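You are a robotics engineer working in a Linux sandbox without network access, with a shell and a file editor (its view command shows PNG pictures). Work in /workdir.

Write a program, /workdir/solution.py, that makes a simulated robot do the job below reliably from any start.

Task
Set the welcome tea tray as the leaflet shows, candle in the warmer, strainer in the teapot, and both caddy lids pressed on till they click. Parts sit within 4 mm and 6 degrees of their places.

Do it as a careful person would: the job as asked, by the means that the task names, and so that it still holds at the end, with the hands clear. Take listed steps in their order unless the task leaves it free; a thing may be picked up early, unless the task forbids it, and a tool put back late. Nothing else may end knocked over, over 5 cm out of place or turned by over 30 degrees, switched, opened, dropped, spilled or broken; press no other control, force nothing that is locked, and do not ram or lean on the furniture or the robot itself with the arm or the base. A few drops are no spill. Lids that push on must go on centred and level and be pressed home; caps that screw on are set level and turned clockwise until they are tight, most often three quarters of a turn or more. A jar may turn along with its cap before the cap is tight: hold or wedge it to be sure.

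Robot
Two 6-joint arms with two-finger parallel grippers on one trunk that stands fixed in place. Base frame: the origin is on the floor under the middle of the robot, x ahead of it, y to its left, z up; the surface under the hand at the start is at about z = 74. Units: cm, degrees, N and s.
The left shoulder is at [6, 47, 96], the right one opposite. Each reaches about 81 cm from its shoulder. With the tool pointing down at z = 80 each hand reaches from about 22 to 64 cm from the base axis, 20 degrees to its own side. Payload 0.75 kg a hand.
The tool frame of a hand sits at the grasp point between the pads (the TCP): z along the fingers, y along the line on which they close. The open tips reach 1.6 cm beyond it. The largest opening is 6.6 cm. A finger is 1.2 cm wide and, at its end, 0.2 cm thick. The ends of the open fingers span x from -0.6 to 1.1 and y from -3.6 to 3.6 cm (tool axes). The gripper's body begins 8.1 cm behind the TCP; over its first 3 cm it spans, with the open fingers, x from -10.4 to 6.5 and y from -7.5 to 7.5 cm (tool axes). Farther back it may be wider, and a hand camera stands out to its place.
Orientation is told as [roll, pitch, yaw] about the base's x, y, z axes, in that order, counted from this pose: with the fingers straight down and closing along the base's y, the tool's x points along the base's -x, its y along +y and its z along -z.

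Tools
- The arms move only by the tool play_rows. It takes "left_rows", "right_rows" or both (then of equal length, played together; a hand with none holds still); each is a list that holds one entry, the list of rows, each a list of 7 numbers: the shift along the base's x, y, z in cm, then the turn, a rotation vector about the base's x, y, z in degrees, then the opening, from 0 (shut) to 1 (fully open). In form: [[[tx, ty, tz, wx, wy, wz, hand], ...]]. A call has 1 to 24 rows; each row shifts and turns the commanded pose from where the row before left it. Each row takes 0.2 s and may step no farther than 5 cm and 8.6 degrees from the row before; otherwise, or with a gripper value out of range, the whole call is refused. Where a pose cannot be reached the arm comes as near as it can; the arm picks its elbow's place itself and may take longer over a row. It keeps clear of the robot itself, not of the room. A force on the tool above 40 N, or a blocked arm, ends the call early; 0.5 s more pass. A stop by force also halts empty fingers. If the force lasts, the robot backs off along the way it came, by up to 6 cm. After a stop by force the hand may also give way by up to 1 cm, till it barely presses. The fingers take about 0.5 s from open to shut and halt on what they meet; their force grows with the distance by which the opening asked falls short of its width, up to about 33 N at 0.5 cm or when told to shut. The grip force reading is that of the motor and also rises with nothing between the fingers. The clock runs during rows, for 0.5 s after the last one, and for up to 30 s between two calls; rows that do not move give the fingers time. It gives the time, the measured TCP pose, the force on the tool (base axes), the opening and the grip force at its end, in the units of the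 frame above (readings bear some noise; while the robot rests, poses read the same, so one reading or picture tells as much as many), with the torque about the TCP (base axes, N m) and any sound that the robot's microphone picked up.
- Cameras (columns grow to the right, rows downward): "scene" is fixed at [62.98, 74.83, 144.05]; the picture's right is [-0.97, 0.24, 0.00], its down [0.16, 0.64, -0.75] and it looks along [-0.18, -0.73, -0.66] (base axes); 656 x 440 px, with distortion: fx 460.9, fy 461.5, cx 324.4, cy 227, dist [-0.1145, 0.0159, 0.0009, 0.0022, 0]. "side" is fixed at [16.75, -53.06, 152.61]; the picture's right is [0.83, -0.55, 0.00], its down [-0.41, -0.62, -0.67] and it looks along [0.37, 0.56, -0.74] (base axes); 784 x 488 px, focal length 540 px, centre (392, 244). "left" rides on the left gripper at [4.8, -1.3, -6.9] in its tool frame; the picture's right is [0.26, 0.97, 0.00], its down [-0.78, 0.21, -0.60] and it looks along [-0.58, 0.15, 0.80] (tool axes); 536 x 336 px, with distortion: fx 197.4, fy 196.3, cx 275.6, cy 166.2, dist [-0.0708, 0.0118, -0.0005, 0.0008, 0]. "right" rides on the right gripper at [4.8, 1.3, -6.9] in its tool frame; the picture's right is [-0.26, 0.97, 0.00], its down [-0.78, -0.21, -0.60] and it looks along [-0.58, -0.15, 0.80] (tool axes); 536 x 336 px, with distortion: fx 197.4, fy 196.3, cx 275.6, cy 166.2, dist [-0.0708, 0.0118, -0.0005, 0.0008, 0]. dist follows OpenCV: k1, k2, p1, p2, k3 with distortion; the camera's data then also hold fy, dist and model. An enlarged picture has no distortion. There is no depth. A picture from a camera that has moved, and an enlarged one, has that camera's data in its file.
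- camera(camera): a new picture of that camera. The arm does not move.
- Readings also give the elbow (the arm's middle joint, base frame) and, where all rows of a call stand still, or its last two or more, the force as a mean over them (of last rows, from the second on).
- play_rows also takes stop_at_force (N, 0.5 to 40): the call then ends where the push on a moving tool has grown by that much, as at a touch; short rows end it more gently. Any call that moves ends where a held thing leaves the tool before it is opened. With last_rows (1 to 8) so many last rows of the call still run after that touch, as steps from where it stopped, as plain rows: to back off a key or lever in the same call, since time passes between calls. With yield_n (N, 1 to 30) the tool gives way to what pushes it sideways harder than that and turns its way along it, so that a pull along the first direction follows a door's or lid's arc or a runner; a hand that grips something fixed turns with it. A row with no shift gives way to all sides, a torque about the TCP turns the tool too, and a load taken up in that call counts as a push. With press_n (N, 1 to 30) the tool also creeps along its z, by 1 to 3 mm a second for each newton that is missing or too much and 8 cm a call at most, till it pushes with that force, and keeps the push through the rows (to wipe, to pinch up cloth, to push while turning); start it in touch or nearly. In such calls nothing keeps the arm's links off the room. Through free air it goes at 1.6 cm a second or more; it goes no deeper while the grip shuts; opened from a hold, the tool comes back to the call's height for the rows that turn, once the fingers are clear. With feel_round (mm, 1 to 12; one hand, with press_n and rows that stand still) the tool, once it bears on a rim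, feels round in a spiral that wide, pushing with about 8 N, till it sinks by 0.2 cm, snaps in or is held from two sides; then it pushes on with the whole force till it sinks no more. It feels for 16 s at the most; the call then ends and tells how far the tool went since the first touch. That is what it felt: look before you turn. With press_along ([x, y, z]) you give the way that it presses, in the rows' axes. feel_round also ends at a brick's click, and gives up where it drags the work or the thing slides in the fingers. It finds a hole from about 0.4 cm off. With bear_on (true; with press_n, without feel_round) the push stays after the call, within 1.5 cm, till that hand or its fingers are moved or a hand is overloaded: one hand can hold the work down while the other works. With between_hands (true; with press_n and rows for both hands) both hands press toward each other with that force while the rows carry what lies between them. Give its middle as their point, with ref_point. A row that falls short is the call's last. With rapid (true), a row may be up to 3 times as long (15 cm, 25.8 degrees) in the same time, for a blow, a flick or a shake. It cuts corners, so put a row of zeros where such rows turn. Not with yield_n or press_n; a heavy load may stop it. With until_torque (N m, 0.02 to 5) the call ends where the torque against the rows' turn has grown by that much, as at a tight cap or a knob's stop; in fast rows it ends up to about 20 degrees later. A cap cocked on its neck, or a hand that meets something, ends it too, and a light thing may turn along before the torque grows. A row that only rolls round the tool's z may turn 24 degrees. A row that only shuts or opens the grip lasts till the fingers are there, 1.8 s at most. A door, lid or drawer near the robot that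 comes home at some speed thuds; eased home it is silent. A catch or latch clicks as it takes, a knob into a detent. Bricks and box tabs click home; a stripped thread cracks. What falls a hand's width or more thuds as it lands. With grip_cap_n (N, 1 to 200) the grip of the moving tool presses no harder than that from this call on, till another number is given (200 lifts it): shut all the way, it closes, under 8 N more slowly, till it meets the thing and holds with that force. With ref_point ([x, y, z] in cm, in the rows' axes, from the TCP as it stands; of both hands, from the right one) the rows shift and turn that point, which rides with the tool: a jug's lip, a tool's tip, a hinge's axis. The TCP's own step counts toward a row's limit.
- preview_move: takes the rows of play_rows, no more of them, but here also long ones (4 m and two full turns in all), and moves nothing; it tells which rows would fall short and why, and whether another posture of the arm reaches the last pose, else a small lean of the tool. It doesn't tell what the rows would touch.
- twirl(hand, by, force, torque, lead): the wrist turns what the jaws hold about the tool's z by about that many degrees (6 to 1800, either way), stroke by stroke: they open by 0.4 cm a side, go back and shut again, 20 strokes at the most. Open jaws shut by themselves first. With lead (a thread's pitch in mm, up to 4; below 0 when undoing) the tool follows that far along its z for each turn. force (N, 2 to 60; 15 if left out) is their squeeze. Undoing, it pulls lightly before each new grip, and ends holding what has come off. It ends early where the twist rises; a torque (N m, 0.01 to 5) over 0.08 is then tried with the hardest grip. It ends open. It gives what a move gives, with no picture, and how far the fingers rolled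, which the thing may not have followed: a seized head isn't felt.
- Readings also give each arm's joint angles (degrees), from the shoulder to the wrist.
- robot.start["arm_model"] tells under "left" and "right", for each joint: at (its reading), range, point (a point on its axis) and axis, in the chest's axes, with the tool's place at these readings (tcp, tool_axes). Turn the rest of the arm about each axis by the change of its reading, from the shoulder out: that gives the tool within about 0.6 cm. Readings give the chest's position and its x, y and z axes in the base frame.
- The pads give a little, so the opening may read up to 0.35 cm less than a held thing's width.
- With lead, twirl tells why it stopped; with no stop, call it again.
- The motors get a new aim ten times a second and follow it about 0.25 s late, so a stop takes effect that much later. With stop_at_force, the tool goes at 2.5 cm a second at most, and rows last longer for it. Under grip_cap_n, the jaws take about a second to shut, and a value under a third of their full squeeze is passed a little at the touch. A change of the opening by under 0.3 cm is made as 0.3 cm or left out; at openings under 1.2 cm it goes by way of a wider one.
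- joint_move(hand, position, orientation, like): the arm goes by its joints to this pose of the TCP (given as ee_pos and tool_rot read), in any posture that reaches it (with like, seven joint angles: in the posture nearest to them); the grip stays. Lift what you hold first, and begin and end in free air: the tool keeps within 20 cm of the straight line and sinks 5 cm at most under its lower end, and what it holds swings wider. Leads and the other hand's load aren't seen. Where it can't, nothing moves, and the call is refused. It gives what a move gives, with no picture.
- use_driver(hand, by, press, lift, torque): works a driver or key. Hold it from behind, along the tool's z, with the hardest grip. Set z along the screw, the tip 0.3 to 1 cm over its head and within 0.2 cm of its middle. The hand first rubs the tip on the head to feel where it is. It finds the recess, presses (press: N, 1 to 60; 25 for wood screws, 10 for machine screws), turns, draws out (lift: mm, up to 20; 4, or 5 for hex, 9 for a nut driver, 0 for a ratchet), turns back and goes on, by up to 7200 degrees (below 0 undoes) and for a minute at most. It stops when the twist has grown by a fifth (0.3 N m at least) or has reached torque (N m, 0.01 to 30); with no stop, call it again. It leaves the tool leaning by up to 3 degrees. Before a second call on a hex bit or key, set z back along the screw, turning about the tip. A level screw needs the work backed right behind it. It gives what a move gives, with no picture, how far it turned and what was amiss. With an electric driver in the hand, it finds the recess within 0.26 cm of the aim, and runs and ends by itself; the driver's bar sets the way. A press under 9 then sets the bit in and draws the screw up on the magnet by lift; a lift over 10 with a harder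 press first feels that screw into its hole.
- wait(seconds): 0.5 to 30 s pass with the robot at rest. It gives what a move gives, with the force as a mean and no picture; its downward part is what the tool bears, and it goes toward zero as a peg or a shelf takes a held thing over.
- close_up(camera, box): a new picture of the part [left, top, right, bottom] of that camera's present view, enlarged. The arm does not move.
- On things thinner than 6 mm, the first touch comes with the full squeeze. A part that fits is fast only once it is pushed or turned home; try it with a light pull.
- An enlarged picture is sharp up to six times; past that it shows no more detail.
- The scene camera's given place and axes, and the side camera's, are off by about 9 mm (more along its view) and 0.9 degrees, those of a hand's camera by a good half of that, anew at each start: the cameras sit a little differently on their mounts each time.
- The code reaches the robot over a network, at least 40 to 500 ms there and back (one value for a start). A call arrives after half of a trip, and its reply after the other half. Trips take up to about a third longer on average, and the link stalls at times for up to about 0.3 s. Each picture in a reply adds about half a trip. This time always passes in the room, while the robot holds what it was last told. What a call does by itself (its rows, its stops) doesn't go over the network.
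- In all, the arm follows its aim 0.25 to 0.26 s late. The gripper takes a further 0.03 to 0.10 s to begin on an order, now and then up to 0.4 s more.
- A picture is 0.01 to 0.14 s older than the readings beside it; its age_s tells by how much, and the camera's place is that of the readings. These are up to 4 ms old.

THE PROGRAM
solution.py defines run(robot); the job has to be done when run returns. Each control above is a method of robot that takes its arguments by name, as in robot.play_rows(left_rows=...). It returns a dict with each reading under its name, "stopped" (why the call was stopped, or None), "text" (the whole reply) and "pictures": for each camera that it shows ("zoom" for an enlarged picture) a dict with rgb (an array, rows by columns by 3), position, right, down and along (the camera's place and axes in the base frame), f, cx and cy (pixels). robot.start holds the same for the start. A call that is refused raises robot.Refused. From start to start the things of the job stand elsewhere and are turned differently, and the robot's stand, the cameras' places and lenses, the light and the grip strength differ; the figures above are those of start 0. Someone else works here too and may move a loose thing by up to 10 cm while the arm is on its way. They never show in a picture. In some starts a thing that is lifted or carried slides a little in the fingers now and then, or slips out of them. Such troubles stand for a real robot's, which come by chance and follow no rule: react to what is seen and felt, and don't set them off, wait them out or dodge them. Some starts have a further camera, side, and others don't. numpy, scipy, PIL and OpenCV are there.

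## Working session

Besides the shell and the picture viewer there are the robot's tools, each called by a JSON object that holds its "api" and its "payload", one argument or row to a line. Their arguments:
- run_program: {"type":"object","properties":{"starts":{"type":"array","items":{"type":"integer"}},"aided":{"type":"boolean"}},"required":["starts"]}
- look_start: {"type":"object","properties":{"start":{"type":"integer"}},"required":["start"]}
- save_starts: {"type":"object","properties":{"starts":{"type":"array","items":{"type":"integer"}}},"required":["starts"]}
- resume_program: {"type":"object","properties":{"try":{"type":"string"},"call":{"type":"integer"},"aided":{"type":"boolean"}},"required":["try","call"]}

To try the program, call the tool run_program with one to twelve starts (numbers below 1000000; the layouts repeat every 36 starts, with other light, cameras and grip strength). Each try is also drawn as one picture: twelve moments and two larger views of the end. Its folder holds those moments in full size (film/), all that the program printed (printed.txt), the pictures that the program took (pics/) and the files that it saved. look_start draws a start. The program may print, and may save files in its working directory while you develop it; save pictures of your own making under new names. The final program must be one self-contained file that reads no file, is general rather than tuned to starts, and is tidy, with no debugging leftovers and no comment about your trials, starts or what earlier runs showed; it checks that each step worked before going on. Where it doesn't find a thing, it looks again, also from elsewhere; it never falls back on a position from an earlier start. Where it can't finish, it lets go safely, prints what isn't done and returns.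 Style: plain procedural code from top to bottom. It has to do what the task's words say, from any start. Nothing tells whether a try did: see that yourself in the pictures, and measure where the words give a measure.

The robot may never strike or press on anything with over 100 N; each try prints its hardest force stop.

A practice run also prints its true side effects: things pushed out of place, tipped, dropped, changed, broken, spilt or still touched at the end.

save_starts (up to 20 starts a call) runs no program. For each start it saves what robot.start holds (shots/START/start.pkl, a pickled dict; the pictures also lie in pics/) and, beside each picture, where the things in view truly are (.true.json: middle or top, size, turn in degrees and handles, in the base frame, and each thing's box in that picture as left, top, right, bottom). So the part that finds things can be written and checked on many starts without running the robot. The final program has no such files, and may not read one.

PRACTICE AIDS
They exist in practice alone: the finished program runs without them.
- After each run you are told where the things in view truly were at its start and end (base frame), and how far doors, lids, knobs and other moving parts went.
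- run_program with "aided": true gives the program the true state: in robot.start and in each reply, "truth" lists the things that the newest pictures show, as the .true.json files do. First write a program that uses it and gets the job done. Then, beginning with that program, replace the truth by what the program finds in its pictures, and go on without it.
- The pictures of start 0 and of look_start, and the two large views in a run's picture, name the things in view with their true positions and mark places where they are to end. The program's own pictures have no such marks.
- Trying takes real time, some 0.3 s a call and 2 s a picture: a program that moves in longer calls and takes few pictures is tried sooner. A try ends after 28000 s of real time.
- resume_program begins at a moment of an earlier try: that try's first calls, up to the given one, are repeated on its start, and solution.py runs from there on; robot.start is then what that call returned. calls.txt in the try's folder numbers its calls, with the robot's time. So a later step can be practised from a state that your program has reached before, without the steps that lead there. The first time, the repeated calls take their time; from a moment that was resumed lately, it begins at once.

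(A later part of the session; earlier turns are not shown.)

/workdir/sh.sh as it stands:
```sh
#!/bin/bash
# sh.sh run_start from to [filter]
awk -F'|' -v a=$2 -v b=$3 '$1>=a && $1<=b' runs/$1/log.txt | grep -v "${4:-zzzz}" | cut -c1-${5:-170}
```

```bash
cd /workdir && ./sh.sh 019_start191 70 86 zzz 140; ./sh.sh 019_start191 149 182 zzz 150; grep -h "grip miss" runs/019_start*/log.txt | grep "width 0.58"; grep -l "width 0.58" runs/019_start*/log.txt
```

```text
70|   let go level 0.92 [ 0.02 -0.05 -0.06] askew 0.92 [ 0.04 -0.05 -0.07] lean 0.5 turn 0.0
70|   seat warmer lost False
70|candle -> candle left cost 6.8 tilt 15 spot False
72|   locate 0.62 [ 0.00 -0.00  0.00 -0.01 -0.01 -0.00]
76|   locate 0.80 [-0.00  0.00  0.01  0.00 -0.02 -0.00]
77|   grip miss [-0.10 -0.01 -0.08] width 3.67
78|  set down candle None [37.00 11.50 74.00] lean 0
80|   in hand 0.80 [-0.13  0.03  0.01 -0.24 -0.95  0.03]
82|   lower from [-0.05 -0.02  0.44] to -0.15 left [ 0.05 -0.15  0.04]
83|   in hand 0.79 [-0.01  0.02  0.01 -0.35 -0.05  0.04]
83|   down? [ 0.04 -0.17  0.06] highest 0.09 lean 0.8
84|   sprang [ 0.12 -0.09  0.19] 5
86|   let go level 0.71 [-0.03 -0.03  0.03] askew 0.72 [-0.00 -0.05  0.04] lean 1.8 turn 0.0
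86|   seat None lost False
86|candle -> candle left cost 7.7 tilt 15 spot False
149|   let go level 0.78 [-0.03 -0.06  0.05] askew 0.76 [-0.04 -0.06  0.06] lean 0.3 turn 0.0
149|   seat None lost False
149|candle -> candle left cost 2.3 tilt 6 spot False
151|   locate 0.76 [-0.00 -0.00  0.00 -0.01 -0.00 -0.00]
154|   locate 0.75 [0.00 0.00 0.01 0.01 0.00 0.00]
155|   grip miss [-0.05 -0.10 -0.02] width 3.67
156|  set down candle candle [38.56 21.94 74.45] lean 0
158|   in hand 0.89 [ 0.06  0.02 -0.03  0.30  1.27 -0.01]
160|   in hand 0.87 [-0.01  0.00 -0.01  0.25 -0.40 -0.01]
161|   lower from [-0.01  0.04  1.25] to -0.15 left [ 0.26 -0.10  0.28]
162|   in hand 0.76 [-0.13 -0.01  0.12  0.19 -4.48 -0.02]
162|   down? [0.22 0.01 0.19] highest 0.33 lean 4.4
165|   lower from [-0.02 -0.05  0.82] to -0.15 left [ 0.17 -0.07  0.13]
166|   in hand 0.80 [ 0.11 -0.00 -0.10  0.25  3.31 -0.01]
166|   down? [-0.09  0.02  0.23] highest 0.34 lean 3.4
169|   lower from [0.05 0.05 0.93] to -0.15 left [ 0.10 -0.03  0.29]
170|   in hand 0.77 [-0.10 -0.01  0.05  0.83 -4.60  0.01]
170|   down? [ 0.14 -0.00  0.17] highest 0.31 lean 4.5
171|  set down candle candle [38.63 21.91 74.46] lean 0
173|   in hand 0.85 [-0.01 -0.02 -0.07 -0.28 -2.94 -0.15]
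175|   in hand 0.78 [ 0.01  0.01 -0.01 -0.27  0.37  0.01]
176|   lower from [0.02 0.07 1.05] to -0.15 left [0.04 0.15 0.06]
177|   in hand 0.78 [-0.11 -0.00  0.05  0.64 -4.10  0.12]
177|   down? [-0.02  0.02 -0.00] highest 0.07 lean 2.5
178|      >> stopped in row 1 (left hand): the force on the tool passed its limit at 40 N (the readings are from after the stop); the commanded pose i
178|   sprang [-0.02  0.03  0.01] 0
179|      >> None ['stops so far: 1, the hardest at 40 N']
180|   let go level 0.72 [-0.05  0.03 -0.05] askew 0.75 [ 0.03  0.02 -0.22] lean 2.6 turn 0.0
180|   seat candle lost False
180|tray to [-0.15 -0.19  0.05 -0.11  0.05  7.60] [] []
180|pinch left [-12.00  -9.82] tilt 3.0 cost 4.6 twist 9.6
181|      >> None ['stops so far: 1, the hardest at 40 N']
182|      >> None ['stops so far: 1, the hardest at 40 N']
40|   grip miss [ 0.16 -0.12  0.21] width 0.58
188|   grip miss [0.15 0.01 0.16] width 0.58
39|   grip miss [ 0.07 -0.03  0.20] width 0.58
76|   grip miss [ 0.13 -0.16  0.25] width 0.58
runs/019_start191/log.txt
runs/019_start201/log.txt
runs/019_start208/log.txt
```

```bash
cd /workdir; ls; wc -l src/*.py; cat build.py; cat ed.py
```

```text
an4.py
an4b.py
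an5.py
an5b.py
an6.py
an7.py
build.py
dev.py
devtail.py
e018.txt
e1.py
e2.py
e3.py
ed.py
ends.py
ends2.py
exp1.py
exp2.py
exp3.py
exp4.py
exp5.py
exp6.py
fitprof.py
geo_fit.py
kin.py
lay.py
lg.py
mont.py
moved.py
o1.txt
o2.txt
old
pics
runs
sh.sh
shots
solution.py
src
start0
stats.py
stiff.npy
t_19.py
t_fall.py
t_fall2.py
t_flip.py
t_job.py
t_mock.py
t_plan.py
t_plan2.py
t_rec.py
t_survey.py
t_tray.py
x_low.py
x_tip.py
    86 src/a_base.py
   214 src/b_shapes.py
   235 src/c_edges.py
   218 src/d_arms.py
   174 src/e_world.py
   212 src/f_find.py
   339 src/g_plan.py
   107 src/h_survey.py
   251 src/i_looks.py
   233 src/j_hands.py
   242 src/k_task.py
  2311 total
import glob,sys
parts=[open(f).read() for f in sorted(glob.glob('/workdir/src/[a-y]_*.py'))]
s=''.join(parts)
for extra in sys.argv[1:]: s+='\n\n'+open(extra).read()
open('/workdir/solution.py','w').write(s); compile(s,'solution.py','exec'); print(len(s.split('\n')),'lines')
def sub(f,a,b):
    s=open('/workdir/src/'+f).read(); assert s.count(a)==1,(f,a,s.count(a)); open('/workdir/src/'+f,'w').write(s.replace(a,b))
def between(f,a,b,new):
    s=open('/workdir/src/'+f).read(); i=s.index(a); j=s.index(b,i) if b else len(s); open('/workdir/src/'+f,'w').write(s[:i]+new+s[j:])
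```

```bash
cd /workdir; cat src/a_base.py src/b_shapes.py
```

```text
import collections
import functools
import itertools

import cv2
import numpy as np
from scipy.spatial.transform import Rotation

# Units: cm, degrees, N. Poses are 4 x 4 matrices in the base frame.

TABLE = 74.0
UP = np.array([0.0, 0.0, 1.0])


# ------------------------------------------------------------------ poses

def pose(R=np.eye(3), p=(0, 0, 0)):
    T = np.zeros(np.shape(R)[:-2] + (4, 4))
    T[..., :3, :3], T[..., :3, 3], T[..., 3, 3] = R, p, 1
    return T


def rot(axis, degrees):
    c, s = np.cos(np.radians(degrees)), np.sin(np.radians(degrees))
    i, j, k = (0, 1, 2) if axis == "z" else (2, 0, 1)
    R = np.zeros(np.shape(degrees) + (3, 3))
    R[..., i, i], R[..., i, j], R[..., j, i], R[..., j, j], R[..., k, k] = c, -s, s, c, 1
    return R


def inverse(T):
    return pose(T[:3, :3].T, -T[:3, :3].T @ T[:3, 3])


def apply(T, points):
    """Points moved by one pose, or a list of points moved by each of several poses."""
    return points @ T[..., :3, :3].swapaxes(-1, -2) + (T[:3, 3] if T.ndim == 2 else T[..., None, :3, 3])


def nudged(T, step):
    """T shifted by step[:3] and turned about its own origin by the rotation vector step[3:]."""
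    return pose(Rotation.from_rotvec(step[3:], degrees=True).as_matrix() @ T[:3, :3], T[:3, 3] + step[:3])


def difference(A, B):
    """The step that takes B to A."""
    return np.r_[A[:3, 3] - B[:3, 3], Rotation.from_matrix(A[:3, :3] @ B[:3, :3].T).as_rotvec(degrees=True)]


def unit(v):
    return v / (np.linalg.norm(v, axis=-1, keepdims=True) + 1e-12)


def heading(v):
    return np.degrees(np.arctan2(v[1], v[0]))


def wrap(degrees):
    return (degrees + 180) % 360 - 180


def lean(T):
    return np.degrees(np.arccos(np.clip(T[2, 2], -1, 1)))


def fallen(T):
    return lean(T) > 50


def upright(x, y, z=TABLE, yaw=0.0):
    return pose(rot("z", yaw), (x, y, z))


def shifted(T, shift):
    places = T[..., :3, 3] + shift
    return pose(np.broadcast_to(T[..., :3, :3], places.shape + (3,)), places)


def raised(T, height):
    return shifted(T, np.multiply.outer(height, UP))


def levelled(T):
    """T turned about its origin, the shortest way, till its z points up."""
    turn = unit(np.cross(T[:3, 2], UP)) * lean(T)
    return nudged(T, np.r_[0, 0, 0, turn])

# ------------------------------------------------------------------ the parts
# Cross sections as (radius, height over the foot), from the foot's middle outward and up.
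# A third number marks a corner that shows as a circle in pictures.

PROFILES = {
    "warmer": [(0, 0), (4.5, 0), (4.59, 0.08, 1), (4.59, 4.12, 1), (4.53, 4.2), (4.24, 4.2, 1), (4.22, 4.1),
               (4.22, 0.8, 1), (2.02, 0.8, 1), (2.0, 0.4, 1), (0, 0.4)],
    "candle": [(0, 0), (1.82, 0), (1.89, 0.05, 1), (1.89, 1.6, 1), (0, 1.6)],
    "ring": [(3.9, 0), (4.1, 0), (4.1, 0.7), (4.6, 0.7), (4.6, 0.87, 1), (3.35, 0.87, 1), (3.35, 1.7, 1),
             (3.16, 1.7, 1), (3.1, 1.6), (3.1, 0.87, 1), (1.98, 0.87, 1), (1.98, 0.7), (3.9, 0.7)],
    "teapot": [(0, 0), (3.0, 0), (3.0, 0.8), (3.9, 1.5), (4.54, 2.5), (4.78, 3.6), (4.66, 4.75), (4.15, 5.82),
               (3.46, 6.65), (3.0, 6.93), (3.0, 7.4, 1), (2.56, 7.4, 1), (2.56, 6.5), (4.2, 3.6), (2.6, 1.0), (0, 1.0)],
    "strainer": [(0, 0), (2.25, 0), (2.35, 0.18, 1), (2.35, 4.0), (3.0, 4.0), (3.0, 4.18, 1), (2.46, 4.18),
                 (2.46, 5.0, 1), (2.19, 5.0, 1), (2.19, 0.2), (0, 0.2)],
    "lid": [(0, 0), (2.1, 0), (2.1, 0.7), (2.7, 0.7, 1), (2.7, 1.0, 1), (0.72, 1.6), (0.8, 2.8, 1), (0.5, 3.1, 1),
            (0, 3.1)],
    "caddy": [(0, 0), (2.12, 0), (2.19, 0.08, 1), (2.19, 4.74, 1), (2.08, 4.76), (2.02, 5.9), (1.97, 6.0, 1), (0, 6.0)],
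    "cap": [(2.15, 0, 1), (2.35, 0, 1), (2.35, 1.46, 1), (2.21, 1.6, 1), (0, 1.6), (0, 1.4), (2.15, 1.4, 1)],
    "cup": [(0, 0), (2.0, 0), (2.09, 0.1, 1), (2.09, 1.05), (2.68, 1.96), (2.89, 5.2, 1), (2.59, 5.2, 1), (2.4, 2.2),
            (1.8, 1.3), (0, 1.3)],
    "milk": [(0, 0), (1.35, 0, 1), (1.7, 2.42), (1.82, 2.42), (1.82, 2.5, 1), (0, 2.5)],
}
# The teapot's handle and spout as tubes in its x-z plane: (x, z, radius). The handle points along x.
TUBES = [[(4.3, 5.6, 0.5), (6.3, 5.9, 0.5), (7.4, 5.3, 0.5), (7.8, 4.2, 0.5), (7.3, 3.0, 0.5), (6.0, 2.4, 0.5),
          (4.4, 2.2, 0.5)],
         [(-4.4, 3.4, 0.9), (-6.0, 4.8, 0.68), (-6.7, 7.0, 0.45)]]

# How a thing may come to rest after a fall: the leans of its axis, on its side and on its head.
LEANS = {"cup": (86, 180), "strainer": (81, 180), "caddy": (90,), "milk": (79, 180), "candle": (90,), "cap": (90, 180),
         "lid": (136,)}

# The tray: x along its length, from the warmer's end to the caddies' end.
TRAY_HALF, TRAY_RIM, TRAY_TOP, TRAY_DECK, TRAY_FLOOR = (14.6, 10.1), 0.55, 2.1, 1.56, 0.82
RECESSES = {"warmer": (-8.03, 3.6, 4.68), "green": (3.03, 5.03, 2.28), "red": (10.13, 5.03, 2.28),
            "cup 1": (2.02, -5.2, 2.19), "cup 2": (9.92, -5.2, 2.19),
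            "milk 1": (-10.85, -6.2, 1.55), "milk 2": (-5.23, -6.2, 1.55)}
DOT = 1.62
# For each place: what it is on, how high over that thing's foot, and how high the rim is that leads into it.
SEATS = {name: ("tray", TRAY_FLOOR, TRAY_DECK - TRAY_FLOOR) for name in RECESSES}
SEATS.update({"candle": ("warmer", 0.4, 0.4), "ring": ("warmer", 3.5, 0.7), "teapot": ("ring", 0.87, 0.83),
              "strainer": ("teapot", 3.4, 4.0), "lid": ("strainer", 4.3, 0.7),
              "cap 1": ("green", 4.75, 1.25), "cap 2": ("red", 4.75, 1.25)})
# The leaflet's steps, by the places that they fill.
STEPS = [["warmer"], ["candle"], ["ring"], ["teapot"], ["strainer"], ["lid"], ["green", "red"], ["cap 1", "cap 2"],
         ["cup 1", "cup 2"], ["milk 1", "milk 2"]]
HANDLE_TURN = -60.0
CLICK = 0.15  # a caddy's lid goes down by this much as it clicks
GRAIN = 0.04
# What counts as inside a thing: itself, also all below its overhangs, also its hollow.
BARE, ROOFED, SOLID = range(3)

# A finger in the tool frame. Cross sections: z, x from and to, inner and outer face beyond half the opening.
FINGER = np.array([(1.6, -0.12, 0.98, -0.05, 0.15), (-3.3, -1.95, 1.9, 0.4, 2.4), (-4.7, -2.6, 2.9, 0.55, 2.85),
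                   (-7.2, -2.3, 2.3, 0.7, 2.85)])
# Its three edges that the hand's camera sees against the background.
FINGER_EDGES = np.array([[(-0.14, -0.08, 1.6), (-2.32, 0.52, -4.43)], [(0.76, 0.18, 1.6), (1.52, 1.72, -2.06)],
                         [(-0.1, -0.07, 1.6), (1.0, -0.06, 1.6)]])
# The rest of the hand as balls (x, y, z, radius): rail, motor, wrist, camera, and the box on its stalk.
BALLS = np.array([(x, y, -8.4, 1.4) for x in (-1.7, 1.7) for y in np.linspace(-6.4, 6.4, 7)]
                 + [(-1.3, 0, -11.5, 3.2), (0, 0, -15.5, 3.2), (0, 0, -20, 4.0)]
                 + [(5.3, y, -8.1, 1.1) for y in (-1.3, 1.3)]
                 + [(x, y, z, 1.4) for x, z in ((-5.5, -12), (-8, -11.7), (-10.1, -10.8)) for y in (-1.1, 1.1)])
OPEN = 6.6


def section(kind):
    return np.array([corner[:2] for corner in PROFILES[kind]], float)


@functools.cache
def extent(kind):
    """Radius and height of the upright cylinder that holds the thing."""
    if kind == "tray":
        return float(np.hypot(*TRAY_HALF)), TRAY_TOP
    radius, height = section(kind).max(0)
    return (8.4 if kind == "teapot" else radius), height


def middle_of(thing):
    return apply(thing["pose"], UP * extent(thing["kind"])[1] / 2)


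def span_of(thing):
    """How far the thing reaches from its middle: sideways, and upward."""
    radius, height = extent(thing["kind"])
    return (np.hypot(radius, height / 2),) * 2 if fallen(thing["pose"]) else (radius + 0.5, height / 2)


def resting(kind, place, lean, yaw):
    """The pose of a thing that leans toward the yaw and rests on a level, with its middle over the place."""
    R = rot("z", yaw) @ rot("y", lean)
    depth = (section(kind) @ (np.sin(np.radians(lean)), -np.cos(np.radians(lean)))).max()
    return pose(R, place + depth * UP - R[..., 2] * (1, 1, 0) * extent(kind)[1] / 2)


def at_rest(thing):
    """The pose on the table into which a thing settles from where it is."""
    T, kind = thing["pose"], thing["kind"]
    if not fallen(T) or kind not in LEANS:
        return pose(levelled(T)[:3, :3], (*T[:2, 3], TABLE))
    nearest = min(LEANS[kind], key=lambda degrees: abs(degrees - lean(T)))
    return resting(kind, np.r_[middle_of(thing)[:2], TABLE], nearest, heading(T[:, 2]))


@functools.cache
def depth_table(kind, fill):
    """Signed distance to the surface, by height and radius, with a border of 1 cm."""
    size = np.ceil((section(kind).max(0) + 2) / GRAIN).astype(int)
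    full = np.zeros(size[::-1], np.uint8)
    cv2.fillPoly(full, [np.round((section(kind) + (0, 1)) / GRAIN).astype(np.int32)], 1)
    table = (cv2.distanceTransform(1 - full, cv2.DIST_L2, 5) - cv2.distanceTransform(full, cv2.DIST_L2, 5)) * GRAIN
    for axis in range(fill):
        table = np.flip(np.minimum.accumulate(np.flip(table, axis), axis), axis)
    return table


def tube_distance(tube, P):
    best = np.full(P.shape[:-1], np.inf)
    for (x0, z0, r0), (x1, z1, r1) in zip(tube, tube[1:]):
        dx, dz = P[..., 0] - x0, P[..., 2] - z0
        t = np.clip((dx * (x1 - x0) + dz * (z1 - z0)) / ((x1 - x0) ** 2 + (z1 - z0) ** 2), 0, 1)
        gap = np.sqrt((dx - t * (x1 - x0)) ** 2 + P[..., 1] ** 2 + (dz - t * (z1 - z0)) ** 2)
        best = np.minimum(best, gap - r0 - t * (r1 - r0))
    return best


def distance(kind, P, fill=BARE):
    """Signed distance from points in the thing's frame to its surface."""
    if kind == "tray":
        x, y, z = P[..., 0], P[..., 1], P[..., 2]
        out = np.maximum(abs(x) - TRAY_HALF[0], abs(y) - TRAY_HALF[1])
        hole = functools.reduce(np.maximum, [r - np.hypot(x - u, y - v) for u, v, r in RECESSES.values()])
        hollow = np.minimum(np.maximum(z - TRAY_DECK, np.minimum(hole, z - TRAY_FLOOR)), -out - TRAY_RIM)
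        return np.maximum(np.maximum(out, z - TRAY_TOP), hollow)
    table = depth_table(kind, fill)
    r, z = np.hypot(P[..., 0], P[..., 1]) / GRAIN, (P[..., 2] + 1) / GRAIN
    i, j = np.clip(z, 0, table.shape[0] - 1), np.minimum(r, table.shape[1] - 1)
    gap = table[np.rint(i).astype(int), np.rint(j).astype(int)] + np.hypot(z - i, r - j) * GRAIN * 0.8
    if kind == "teapot":
        for tube in TUBES:
            for floor in (-np.inf,) if fill == BARE else (-np.inf, 5.0, 6.8):
                gap = np.minimum(gap, tube_distance(tube, np.maximum(P, (-np.inf, -np.inf, floor))))
    return gap


def circle(x, y, z, radius, step):
    a = np.linspace(0, 2 * np.pi, int(np.clip(2 * np.pi * radius / step, 10, 110)), endpoint=False)
    return (np.c_[x + radius * np.cos(a), y + radius * np.sin(a), np.full(len(a), z)],
            np.c_[-np.sin(a), np.cos(a), np.zeros(len(a))])


def along(a, b, step):
    count = int(np.clip(np.linalg.norm(np.subtract(b, a)) / step, 1, 60))
    return a + np.outer((np.arange(count) + 0.5) / count, np.subtract(b, a))


def tray_edges(eye, step):
    parts = []
    for name, (u, v, r) in RECESSES.items():
        parts += [circle(u, v, TRAY_DECK, r, step), circle(u, v, TRAY_FLOOR, r, step)]
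        if name in ("green", "red"):
            parts.append(circle(u, v, TRAY_FLOOR + 0.02, DOT, step))
    corners = np.array([(1, 1), (-1, 1), (-1, -1), (1, -1), (1, 1)]) * TRAY_HALF
    for a, b in zip(corners, corners[1:]):
        facing = unit(a + b) @ (eye[:2] - a) > 0
        line = along(np.r_[a, 0 if facing else TRAY_TOP], np.r_[b, 0 if facing else TRAY_TOP], 1.5 * step)
        parts.append((line, np.tile(unit(np.r_[b - a, 0]), (len(line), 1))))
    return parts


def round_edges(kind, eye, step):
    parts = [circle(0, 0, corner[1], corner[0], step) for corner in PROFILES[kind] if len(corner) == 3]
    points, reach, bearing = section(kind), np.hypot(eye[0], eye[1]), np.arctan2(eye[1], eye[0])
    top = points[:, 1].argmax()
    for k in range(1, top):
        a, b = points[k], points[k + 1]
        if b[1] - a[1] < 0.3:
            continue
        rz = along(a, b, step)
        slope = np.tile(unit(b - a), (len(rz), 1))
        if kind == "teapot" and 2 <= k <= top - 3:
            t = np.linalg.norm(rz - a, axis=1, keepdims=True) / np.linalg.norm(b - a)
            slope = unit((1 - t) * unit(b - points[k - 1]) + t * unit(points[k + 2] - a))
        cosine = (slope[:, 1] * rz[:, 0] - slope[:, 0] * (rz[:, 1] - eye[2])) / (slope[:, 1] * reach + 1e-9)
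        rz, slope, cosine = (w[abs(cosine) < 0.98] for w in (rz, slope, cosine))
        for side in (-1, 1):
            c, s = np.cos(bearing + side * np.arccos(cosine)), np.sin(bearing + side * np.arccos(cosine))
            parts.append((np.c_[rz[:, 0] * c, rz[:, 0] * s, rz[:, 1]],
                          np.c_[slope[:, 0] * c, slope[:, 0] * s, slope[:, 1]]))
    for tube in TUBES if kind == "teapot" else []:
        for a, b in zip(tube, tube[1:]):
            xzr = along(a, b, step)
            middle = np.c_[xzr[:, 0], np.zeros(len(xzr)), xzr[:, 1]]
            way = np.tile(unit(np.array([b[0] - a[0], 0, b[1] - a[1]])), (len(xzr), 1))
            across = unit(np.cross(way, middle - eye)) * xzr[:, 2:]
            parts += [(middle + across, way), (middle - across, way)]
    return parts


def finger_edges(step):
    parts = []
    for side in (-1, 1):
        for a, b in (FINGER_EDGES + (0, OPEN / 2, 0)) * (1, side, 1):
            line = along(a, b, step)
            parts.append((line, np.tile(unit(b - a), (len(line), 1))))
    return parts


def finger_sections(heights, width):
    """The corners of both fingers' cross sections at these heights: (finger, height, corner, xyz)."""
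    x0, x1, y0, y1 = (np.interp(-heights, -FINGER[:, 0], FINGER[:, k]) for k in range(1, 5))
    corners = np.array([(x, y + width / 2, heights) for x, y in ((x0, y0), (x1, y0), (x1, y1), (x0, y1))])
    return np.array([corners.transpose(2, 0, 1) * (1, side, 1) for side in (-1, 1)])
```

```bash
cd /workdir; cat src/i_looks.py
```

```text
# ------------------------------------------------------------------ keeping track of things

# A fit that finds this share of a thing's edges leaves no doubt.
PLAIN = 0.66


def look(robot, hand):
    """Takes a picture into the filter. What does not show where the map has it counts as lost."""
    view = prepare(take_view(robot, hand))
    view["found"] = observe(view)
    view["pose"] = camera_pose(view)
    for name, (share, count) in view["found"].items():
        if share < 0.2 and count >= 40 and (name == "tray" or not things_on(THINGS[name])):
            note("   LOST", name, "%.2f" % share, count)  #D
            THINGS[name]["lost"] = True
    snapshot(view)  #D
    return view


def doubt_of(thing, sideways, upward, tilt):
    return spread(sideways, upward, tilt, 6 if thing["kind"] in ("teapot", "tray") or fallen(thing["pose"]) else 0.01)


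def try_pose(views, thing, T, doubt, tries=0):
    """The pose near T that fits the views best, and the share of the thing's edges that show there."""
    kept, thing["pose"] = thing["pose"], T
    share = refit(views, thing, doubt, tries)
    T, thing["pose"] = thing["pose"], kept
    return share, T


def is_hidden(view, thing):
    return len(outline(view, thing, [other for other in standing() if not other["lost"]])[0]) < 30


def locate(robot, hand, thing):
    """Makes sure that the thing is where the map has it, and corrects small shifts."""
    view = look(robot, hand)
    if is_hidden(view, thing):
        return
    doubt = doubt_of(thing, 0.5, 0.3, 5) if thing["askew"] else doubt_of(thing, 0.5, 0.02, 0.1)
    share, T = try_pose([view], thing, thing["pose"], doubt, 600)
    step = difference(T, thing["pose"])
    note("   locate %.2f" % share, step)  #D
    thing["lost"] = share < 0.4
    if thing["lost"]:
        raise Trouble(f"the {thing['name']} is not where it was")
    if np.linalg.norm(step[:3]) > 0.2 or np.linalg.norm(step[3:]) > 2:
        thing["pose"] = T
        forget(thing["name"], doubt / 6)
        observe(view)


def look_in_hand(robot, thing):
    """Finds how the held thing sits in the fingers."""
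    view = look(robot, thing["hand"])
    tool = true_tool(thing["hand"], view["q"])
    T, R = tool @ thing["grip"], tool[:3, :3]
    J = np.block([[R, np.radians(np.cross(R.T, T[:3, 3] - apply(tool, PAD)).T)], [np.zeros((3, 3)), R]])
    share, seen = try_pose([view], thing, T, J @ np.diag(np.square([0.2, 0.06, 0.2, 2.5, 4, 2.5])) @ J.T, 400)
    for swing, enough in ((0, 0.6), (25, 0.5), (-25, 0.5)):
        if share < enough:
            swung = tool @ pose(rot("y", swing), PAD - rot("y", swing) @ PAD) @ thing["grip"]
            wide = try_pose([view], thing, swung, J @ np.diag(np.square([0.5, 0.1, 0.5, 5, 14, 7])) @ J.T, 3000)
            share, seen = wide if wide[0] > share + 0.05 else (share, seen)
    note("   in hand %.2f" % share, difference(inverse(tool) @ seen, thing["grip"]))  #D
    if share >= 0.4:
        thing.update(grip=inverse(tool) @ seen, pose=seen)
    elif thing["stalls"] < 3 and not is_hidden(view, thing):
        raise Trouble(f"the {thing['name']} does not show in the hand")


def foot_height(thing, T, end):
    """How far the highest point of the thing's foot is over where it would be at the end."""
    return T[2, 3] - end[2, 3] + section(thing["kind"])[1, 0] * np.sin(np.radians(lean(T)))


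def sits_right(thing, T, place):
    step = difference(T, place_of(place))
    turned = thing["kind"] == "teapot" and abs(step[5]) > 3.5
    down = abs(step[2]) < 0.3 and foot_height(thing, T, place_of(place)) < 0.45
    return np.hypot(*step[:2]) < 0.35 and down and not turned and not fallen(T)


def enter(thing, T, level):
    """Puts a thing on the map as it was seen, with what rides on it, and notes whether it is in its place."""
    seat = thing["seat"]
    if seat and sits_right(thing, T, seat):
        T = pose(levelled(T)[:3, :3], (*T[:2, 3], place_of(seat)[2, 3] - CLICK * thing["clicked"]))
        put_on_map(thing["name"], T, 0.07, 0.02, 0.1, SEATS[seat][0])
    else:
        thing.update(seat=None, clicked=False)
        put_on_map(thing["name"], T, 0.3, *((0.01, 0.05) if level else (0.25, 3.0)), beside="tray")
    for rider in riders(thing):
        enter(rider, place_of(rider["seat"]), True)


def viewpoints(hand, point, height=27.0):
    """Poses from which the hand's camera looks down on a point of the table, from three sides."""
    for turn in (0, 35, -35):
        tilts = np.arange(-20, 41, 10.0)
        tools = tool_pose(np.zeros(3), heading(point - SHOULDER[hand]) + turn, tilts)
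        cameras = tools @ ARMS[hand]["mount"]
        tools[:, :3, 3] = (*point[:2], TABLE) + height * cameras[:, :3, 2] / cameras[:, 2:3, 2] - cameras[:, :3, 3]
        costs = np.where(tools[:, 0, 3] > STAND[0], hold_costs(hand, tools, OPEN, 1.0, standing()) + tilts / 8, np.inf)
        if np.isfinite(costs.min()):
            yield tools[costs.argmin()]


def hand_for(point):
    """The hand that holds something, else the one that is nearer to the point."""
    if held_thing():
        return held_thing()["hand"]
    return min(HANDS, key=lambda hand: np.linalg.norm(point - SHOULDER[hand]) + 10 * ARMS[hand]["parked"])


def look_down(robot, point, height):
    """Looks at a point from above with the nearer hand. None if no pose for it is free."""
    hand = hand_for(point)
    open_on_the_way(robot, hand)
    T = next(viewpoints(hand, point, height), None)
    if T is None:
        return None
    travel(robot, hand, T)
    return look(robot, hand)


def off_centre(robot, top):
    """Looks down on the stack. Gives the level step from the place in the leaflet to the thing at its top."""
    tray = THINGS["tray"]
    for place in ("teapot", "strainer", "lid"):
        if seated_in(place):
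            loosen(seated_in(place), 0.15)
    view = look_down(robot, apply(tray["pose"], np.array([RECESSES["warmer"][0], 0, 0])), 33.0)
    if view is None or tray["lost"] or top["lost"]:
        return np.zeros(3)
    note("   top view filter", (top["pose"] - tray["pose"] @ seat_pose(top["seat"]))[:3, 3], view["found"].get("tray"))  #D
    fit_edges(view, [tray], standing(), [view], [view["pose"]], spread(0.15, 0.15, 0.3, 0.3), (3, 2, 2))
    share, T = try_pose([view], top, top["pose"], doubt_of(top, 0.2, 0.03, 0.1), 300)
    note("   top view fresh ", (T - tray["pose"] @ seat_pose(top["seat"]))[:3, 3], "%.2f" % share)  #D
    return (T - tray["pose"] @ seat_pose(top["seat"]))[:3, 3] * (1, 1, 0) * (share > 0.5)


def best_views(views, guess, thing):
    """The three views that show the most of a thing, were it where the guess has it."""
    return sorted(views, key=lambda view: -len(outline(view, guess, standing(thing), 8.0)[0]))[:3]


def best_fit(views, thing, guesses):
    """The pose near one of these that fits the views best: its score, the pose, and whether it rests on a level."""
    best = (0.0, None, True)
    for guess in guesses:
        T, seen = guess["pose"], best_views(views, guess, thing)
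        stays = guess is thing and thing["seat"] is not None
        if stays or abs(T[2, 3] - at_rest(guess)[2, 3]) < 0.1:
            share, level = try_pose(seen, thing, T, doubt_of(guess, 0.1 if stays else 0.4, 0.02, 0.1), 500)
            best = max(best, (share + 0.15 * stays, level, True), key=lambda fit: fit[0])
            note("   recognise level %.2f" % share, level[:3, 3], "lean %.0f" % lean(level), stays)  #D
        share, askew = try_pose(seen, thing, T, doubt_of(guess, 0.6, 0.5, 9), 1500)
        note("   recognise askew %.2f" % share, askew[:3, 3], "lean %.0f" % lean(askew))  #D
        sunk = (at_rest(dict(guess, pose=askew)) - askew)[2, 3] > 0.5
        best = max(best, (share - 0.08 - 0.1 * sunk, askew, False), key=lambda fit: fit[0])
    return best


def on_its_head(views, cap, T):
    """The pose of a caddy's lid that stands near T hollow side up, else None. So it shows one edge more."""
    seen = best_views(views, dict(cap, pose=T), cap)
    T = upright(*T[:2, 3], TABLE + TRAY_DECK * (T[2, 3] > TABLE + 1.1))
    doubt, flip = spread(0.4, 0.02, 0.1, 0.01), pose(rot("y", 180), UP * extent("cap")[1])
    (share, _), (other, flipped) = (try_pose(seen, cap, each, doubt, 500) for each in (T, T @ flip))
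    note("   flip? %.2f %.2f" % (share, other))  #D
    return flipped if other > max(0.95 * share, 0.5) else None


def recognise(views, thing, area, enough):
    """Looks for a lost thing: where it was, on the table, askew on something else, or fallen over. True if it shows."""
    name, kind = thing["name"], thing["kind"]
    guesses = [spot_things(views, [name], area, floor).get(name) for floor in (TABLE, TABLE + TRAY_DECK)]
    score, T, level = best_fit(views, thing, [thing] + [guess for guess in guesses if guess])
    if score < PLAIN and kind in LEANS:
        lying = best_fit(views, thing, spot_fallen(views, thing, area))
        score, T, level = lying if lying[0] > score + 0.05 else (score, T, level)
    if score < enough:
        return False
    flipped = on_its_head(views, thing, T) if kind == "cap" and thing.get("dropped") and not fallen(T) else None
    if flipped is not None:
        T, level = flipped, True
    seat, thing["dropped"] = thing["seat"], False
    enter(thing, T, level)
    if seat and not thing["seat"] and SEATS[seat][0] != "tray":
        THINGS[SEATS[seat][0]]["lost"] = True
    return True


def recognise_tray(view):
    """Looks for the tray, with all that sits on it, round where it was. True if it shows."""
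    tray, kept = THINGS["tray"], THINGS["tray"]["pose"]
    group = [tray] + [thing for thing in standing() if thing["seat"] and not thing["lost"]]
    on_tray, best = [inverse(kept) @ thing["pose"] for thing in group], (0.5, kept)
    spotted = spot_tray(view)[1]
    if spotted[:, 0] @ kept[:, 0] < 0:
        spotted = spotted @ upright(0, 0, 0, 180)
    for T, doubts in ((kept, [0.5]), (spotted, [2.0, 0.6]), (kept, [5.0, 2.0, 0.6])):
        for sideways in doubts + [0.2]:
            for thing, local in zip(group, on_tray):
                thing["pose"] = T @ local
            search(view, tray, group, list(THINGS.values()), spread(sideways, 0.01, 0.01, 3 * sideways), 4000)
            T = tray["pose"]
        best = max(best, try_pose([view], tray, T, spread(0.3, 0.02, 0.05, 1.0)), key=lambda fit: fit[0])
        note("   recognise tray %.2f" % best[0], difference(best[1], kept))  #D
        if best[0] > 0.64:
            break
    for thing, local in zip(group, on_tray):
        thing["pose"] = best[1] @ local
        if best[1] is not kept:
            put_on_map(thing["name"], thing["pose"], 0.2 if thing is tray else 0.07, beside="tray")
    return best[1] is not kept


def find_again(robot, thing):
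    """Looks for a lost thing from three sides, then over the whole table. What does not show leaves the map."""
    point, views = thing["pose"][:3, 3], []
    hand = hand_for(point)
    table = np.maximum(AREA, (WORLD["front"] - 2, -np.inf))
    area = np.clip(point[:2] + [(-16, -16), (16, 16)], *table)
    note("find", thing["name"], hand, point)  #D
    if not held_thing():
        open_on_the_way(robot, hand)
    lookouts = list(viewpoints(hand, point, 33.0 if held_thing() else 27.0))
    for T in lookouts:
        travel(robot, hand, T)
        views.append(look(robot, hand))
        enough = 0.54 if T is lookouts[-1] else PLAIN
        if recognise_tray(views[-1]) if thing["kind"] == "tray" else recognise(views, thing, area, enough):
            observe(views[-1])
            return
    if thing["kind"] == "tray":
        raise Trouble("the tray does not show")
    for lap in range(2):
        park(robot, hand)
        for view in walk_round(robot, lap):
            observe(prepare(view))
            views.append(dict(view, pose=camera_pose(view)))
        if recognise(views, thing, table, 0.5):
            return
    for other in things_on(thing):
        other.update(seat=None, lost=True)
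    del THINGS[thing["name"]]
```

```bash
cd /workdir; cat src/k_task.py
```

```text
# ------------------------------------------------------------------ the job

MOST_TRIES = 8
# How far from its place in the leaflet the top of the stack may be left.
OFF_CENTRE = {"strainer": 0.23, "lid": 0.29}


def open_places():
    return [place for step in STEPS for place in step if not seated_in(place)]


def fitting(place):
    """The loose things that belong in this place."""
    twins = KINDS[place] in ("cap", "cup", "milk")
    return [thing for thing in standing() if not thing["seat"]
            and (thing["kind"] == KINDS[place] if twins else thing["name"] == place)]


def ready(place):
    """Whether all is done that has to be done before this place is filled."""
    support = SEATS[place][0]
    return support == "tray" or bool(seated_in(support)) and (place != "ring" or bool(seated_in("candle")))


def leg_for(thing, place, detour=False):
    plan = plan_turn(thing) if fallen(thing["pose"]) else plan_leg(thing, place_of(place), SEATS[place][2], detour)
    return dict(plan, thing=thing, place=place)


def leg_aside(thing):
    """A leg that takes a thing, or first what lies on it, to a free spot."""
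    above = [other for other in things_on(thing) if not any(other is rider for rider in riders(thing))]
    return leg_aside(above[0]) if above else leg_for(thing, thing["name"], True)


def cheapest_leg(place):
    """The best next leg toward filling this place: with what belongs there, or with what lies in the way."""
    radius, height = extent(KINDS[place]) if place != "teapot" else section("teapot").max(0)
    shaft = np.vstack([circle(0, 0, z, r, 0.7)[0] for r in (radius, radius / 2) for z in np.arange(0, height + 3)])
    for other in in_the_way(apply(place_of(place), shaft), 0.2):
        if other["name"] != SEATS[place][0] and not any(other is thing for thing in fitting(place)):
            return leg_aside(other)
    legs = [leg_aside(thing) if len(things_on(thing)) > len(riders(thing)) else leg_for(thing, place)
            for thing in fitting(place)]
    return min(legs, key=lambda leg: leg["cost"], default={"cost": np.inf})


def access(thing, T, width):
    return min(grip_costs(hand, thing, T, width, 2.0).min() for hand in HANDS)


def prospects(things, places):
    """How hard it is to get at these things where they stand, and at these places."""
    return np.array([access(thing, levelled(thing["pose"]), GRIPS[thing["kind"]].opening) for thing in things]
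                    + [access(fitting(place)[0], place_of(place), release_width(fitting(place)[0])) for place in places])


def look_ahead(leg):
    """The leg that has to come first because this one would shut off a thing or a place; else this leg."""
    thing, end = leg["thing"], place_of(leg["place"])
    step = next(step for step in STEPS if leg["place"] in step)
    things = [other for other in standing(thing) if other["kind"] != "tray" and not other["seat"]
              and not fallen(other["pose"]) and np.linalg.norm((other["pose"] - end)[:2, 3]) < 28]
    places = [place for place in open_places() if place != leg["place"] and fitting(place)
              and place not in ("ring", "teapot", "strainer", "lid")]
    before = prospects(things, places)
    kept, thing["pose"] = thing["pose"], end
    after = prospects(things, places)
    thing["pose"] = kept
    for item, now, then in zip(things + places, before, after):
        first = None
        if isinstance(item, dict):
            if then > max(TIGHT, now + 4) and not item.get("moved aside"):
                first, item["moved aside"] = leg_aside(item), True
        elif then > (now + 0.7 if item in step else max(1.6 * TIGHT, now + 6)):
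            first = cheapest_leg(item if ready(item) or item == "candle" else SEATS[item][0])
        if first and np.isfinite(first["cost"]):
            note("   first", item["name"] if isinstance(item, dict) else "place " + item, "%.1f -> %.1f" % (now, then))  #D
            return first
    return leg


def make_way(place):
    """A leg that takes a loose thing aside, if that lets a hand at what belongs in this place."""
    for thing in fitting(place):
        for other in standing(thing):
            if other["kind"] != "tray" and not other["seat"] and np.linalg.norm((other["pose"] - thing["pose"])[:2, 3]) < 22:
                other["held"] = True
                helps = np.isfinite(leg_for(thing, place)["cost"])
                other["held"] = False
                if helps and np.isfinite(leg_aside(other)["cost"]):
                    return leg_aside(other)
    return {"cost": np.inf}


def reach_out(place):
    """A leg that fetches what belongs in this place with a hold from the side, which reaches a little farther."""
    legs = [dict(plan_turn(thing), thing=thing, place=place) for thing in fitting(place)]
    return min(legs, key=lambda leg: leg["cost"], default={"cost": np.inf})


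def next_leg(tries):
    """The next thing to carry, in the leaflet's order. None if nothing more can be done."""
    for place in open_places():
        if place == "warmer" and tries["candle"] and not seated_in("candle"):
            place = "candle"
        elif not ready(place):
            continue
        if tries[place] < MOST_TRIES:
            for planner in (cheapest_leg, make_way, reach_out):
                leg = planner(place)
                if np.isfinite(leg["cost"]):
                    break
            if place == "candle" and seated_in("warmer") and (tries[place] >= 4 or not np.isfinite(leg["cost"])):
                # The candle does not go in with the warmer on the tray: the warmer comes off for it.
                tries[place] += 1
                leg = leg_aside(THINGS["warmer"])
            elif np.isfinite(leg["cost"]) and leg["spot"] is None:
                leg = look_ahead(leg)
            if np.isfinite(leg["cost"]):
                tries[leg["place"]] += 1
                return leg
    return None


def settle_tray(robot, tries):
    """The leaflet's first step: brings the empty tray within reach, if it is not. False if nothing is to be done."""
    end = plan_tray() if tries["tray"] < 7 and not things_on(THINGS["tray"]) else None
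    if end is None:
        return False
    tries["tray"] += 1
    WORLD["tray goal"] = end
    hindering = in_the_way(swept_by_tray(end), 0.8)
    legs = [leg for leg in map(leg_aside, hindering) if np.isfinite(leg["cost"])]
    note("tray to", difference(end, THINGS["tray"]["pose"]), [thing["name"] for thing in hindering], [(leg["thing"]["name"], leg["cost"]) for leg in legs])  #D
    if not hindering:
        tries["tray"] += 1
        slide_tray(robot, end, *plan_pinch(end))
    elif legs:
        take(robot, min(legs, key=lambda leg: leg["cost"]))
    else:
        for thing in hindering:
            thing["stuck"] = True
    return True


def centre_stack(robot, top):
    """The play of the seats adds up in the stack: shifts its top back toward the leaflet's place, if need be."""
    miss = off_centre(robot, top)
    top["centred"] = np.linalg.norm(miss) < OFF_CENTRE[top["seat"]]
    if not top["centred"]:
        leg = leg_for(top, top["seat"])
        if np.isfinite(leg["cost"]):
            shift_in_seat(robot, leg, -miss)


def inspect(robot):
    """Looks at both ends of the tray once more. False if something is in doubt."""
    look_down(robot, apply(THINGS["tray"]["pose"], np.array([7.0, 0, 0])), 27.0)
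    view, teapot = look_down(robot, apply(THINGS["tray"]["pose"], np.array([-8.0, 0, 0])), 33.0), seated_in("teapot")
    if view and teapot:
        share, T = try_pose([view], teapot, teapot["pose"], doubt_of(teapot, 0.1, 0.02, 0.1), 500)
        note("inspect", {name: (round(share, 2), count) for name, (share, count) in view["found"].items()})  #D
        note("   teapot %.2f" % share, difference(T, place_of("teapot")))  #D
        teapot["lost"] |= share > 0.5 and not sits_right(teapot, T, "teapot")
    return not any(thing["lost"] for thing in THINGS.values())


def advance(robot, tries):
    """Does the next thing that is called for. False when there is none."""
    held = held_thing()
    lost = [thing for thing in THINGS.values() if thing["lost"] and (thing["kind"] == "tray" or not held)]
    caps = [thing for thing in THINGS.values() if thing["kind"] == "cap" and thing["seat"] and not thing["clicked"]
            and tries["press", thing["name"]] < 4]
    top = seated_in("lid") or seated_in("strainer")
    if lost:
        find_again(robot, lost[0])
    elif held:
        set_down(robot, held)
    elif top and not top["centred"] and tries["centre", top["name"]] < 3:
        tries["centre", top["name"]] += 1
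        centre_stack(robot, top)
    elif caps and heard_click():
        caps[0]["clicked"] = True
        enter(caps[0], caps[0]["pose"], True)
        SOUNDS.clear()
    elif caps:
        tries["press", caps[0]["name"]] += 1
        press_home(robot, caps[0])
    elif not settle_tray(robot, tries):
        leg = next_leg(tries)
        if leg is None:
            tries["inspect"] += 1
            return tries["inspect"] < 4 and not inspect(robot)
        note(leg["thing"]["name"], "->", leg["place"], leg["hand"], "cost %.1f" % leg["cost"], "tilt %.0f" % (180 - lean(leg["grip"])), "spot", leg["spot"] is not None)  #D
        take(robot, leg)
    return True


def finish(robot):
    """Puts down what is still in the hand, takes the hands away and tells what is not done."""
    thing = held_thing()
    if thing:
        thing.update(spot=None, stalls=3)
        end = destination(thing)[1]
        travel(robot, thing["hand"], raised(end, 2.0) @ inverse(thing["grip"]), 0.8)
        lower(robot, thing, end, 0.0, np.zeros(2))
        let_go(robot, thing, None)
    for hand in HANDS:
        if not ARMS[hand]["parked"]:
            park(robot, hand)


def run(robot):
    start_up(robot)
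    if not survey(robot):
        print("Nothing is done: the tray was not found.")
        return
    tries, troubled = collections.Counter(), False
    while tries["steps"] < 200 and tries["troubles"] < 16:
        tries["steps"] += 1
        try:
            if troubled:
                troubled = False
                recover(robot)
            elif not advance(robot, tries) or held_thing() and held_thing()["stalls"] > 6:
                break
        except (Trouble, robot.Refused) as trouble:
            print(trouble)
            note("TROUBLE", trouble)  #D
            tries["troubles"] += 1
            troubled = True
    try:
        finish(robot)
    except (Trouble, robot.Refused) as trouble:
        print(trouble)
    undone = [f"{place} in its place" for place in open_places()]
    undone += [f"{thing['name']} clicked" for thing in THINGS.values() if thing["kind"] == "cap" and not thing["clicked"]]
    print("Not done: " + ", ".join(undone) if undone else "The tray is set.")
    note("END", undone)  #D
```

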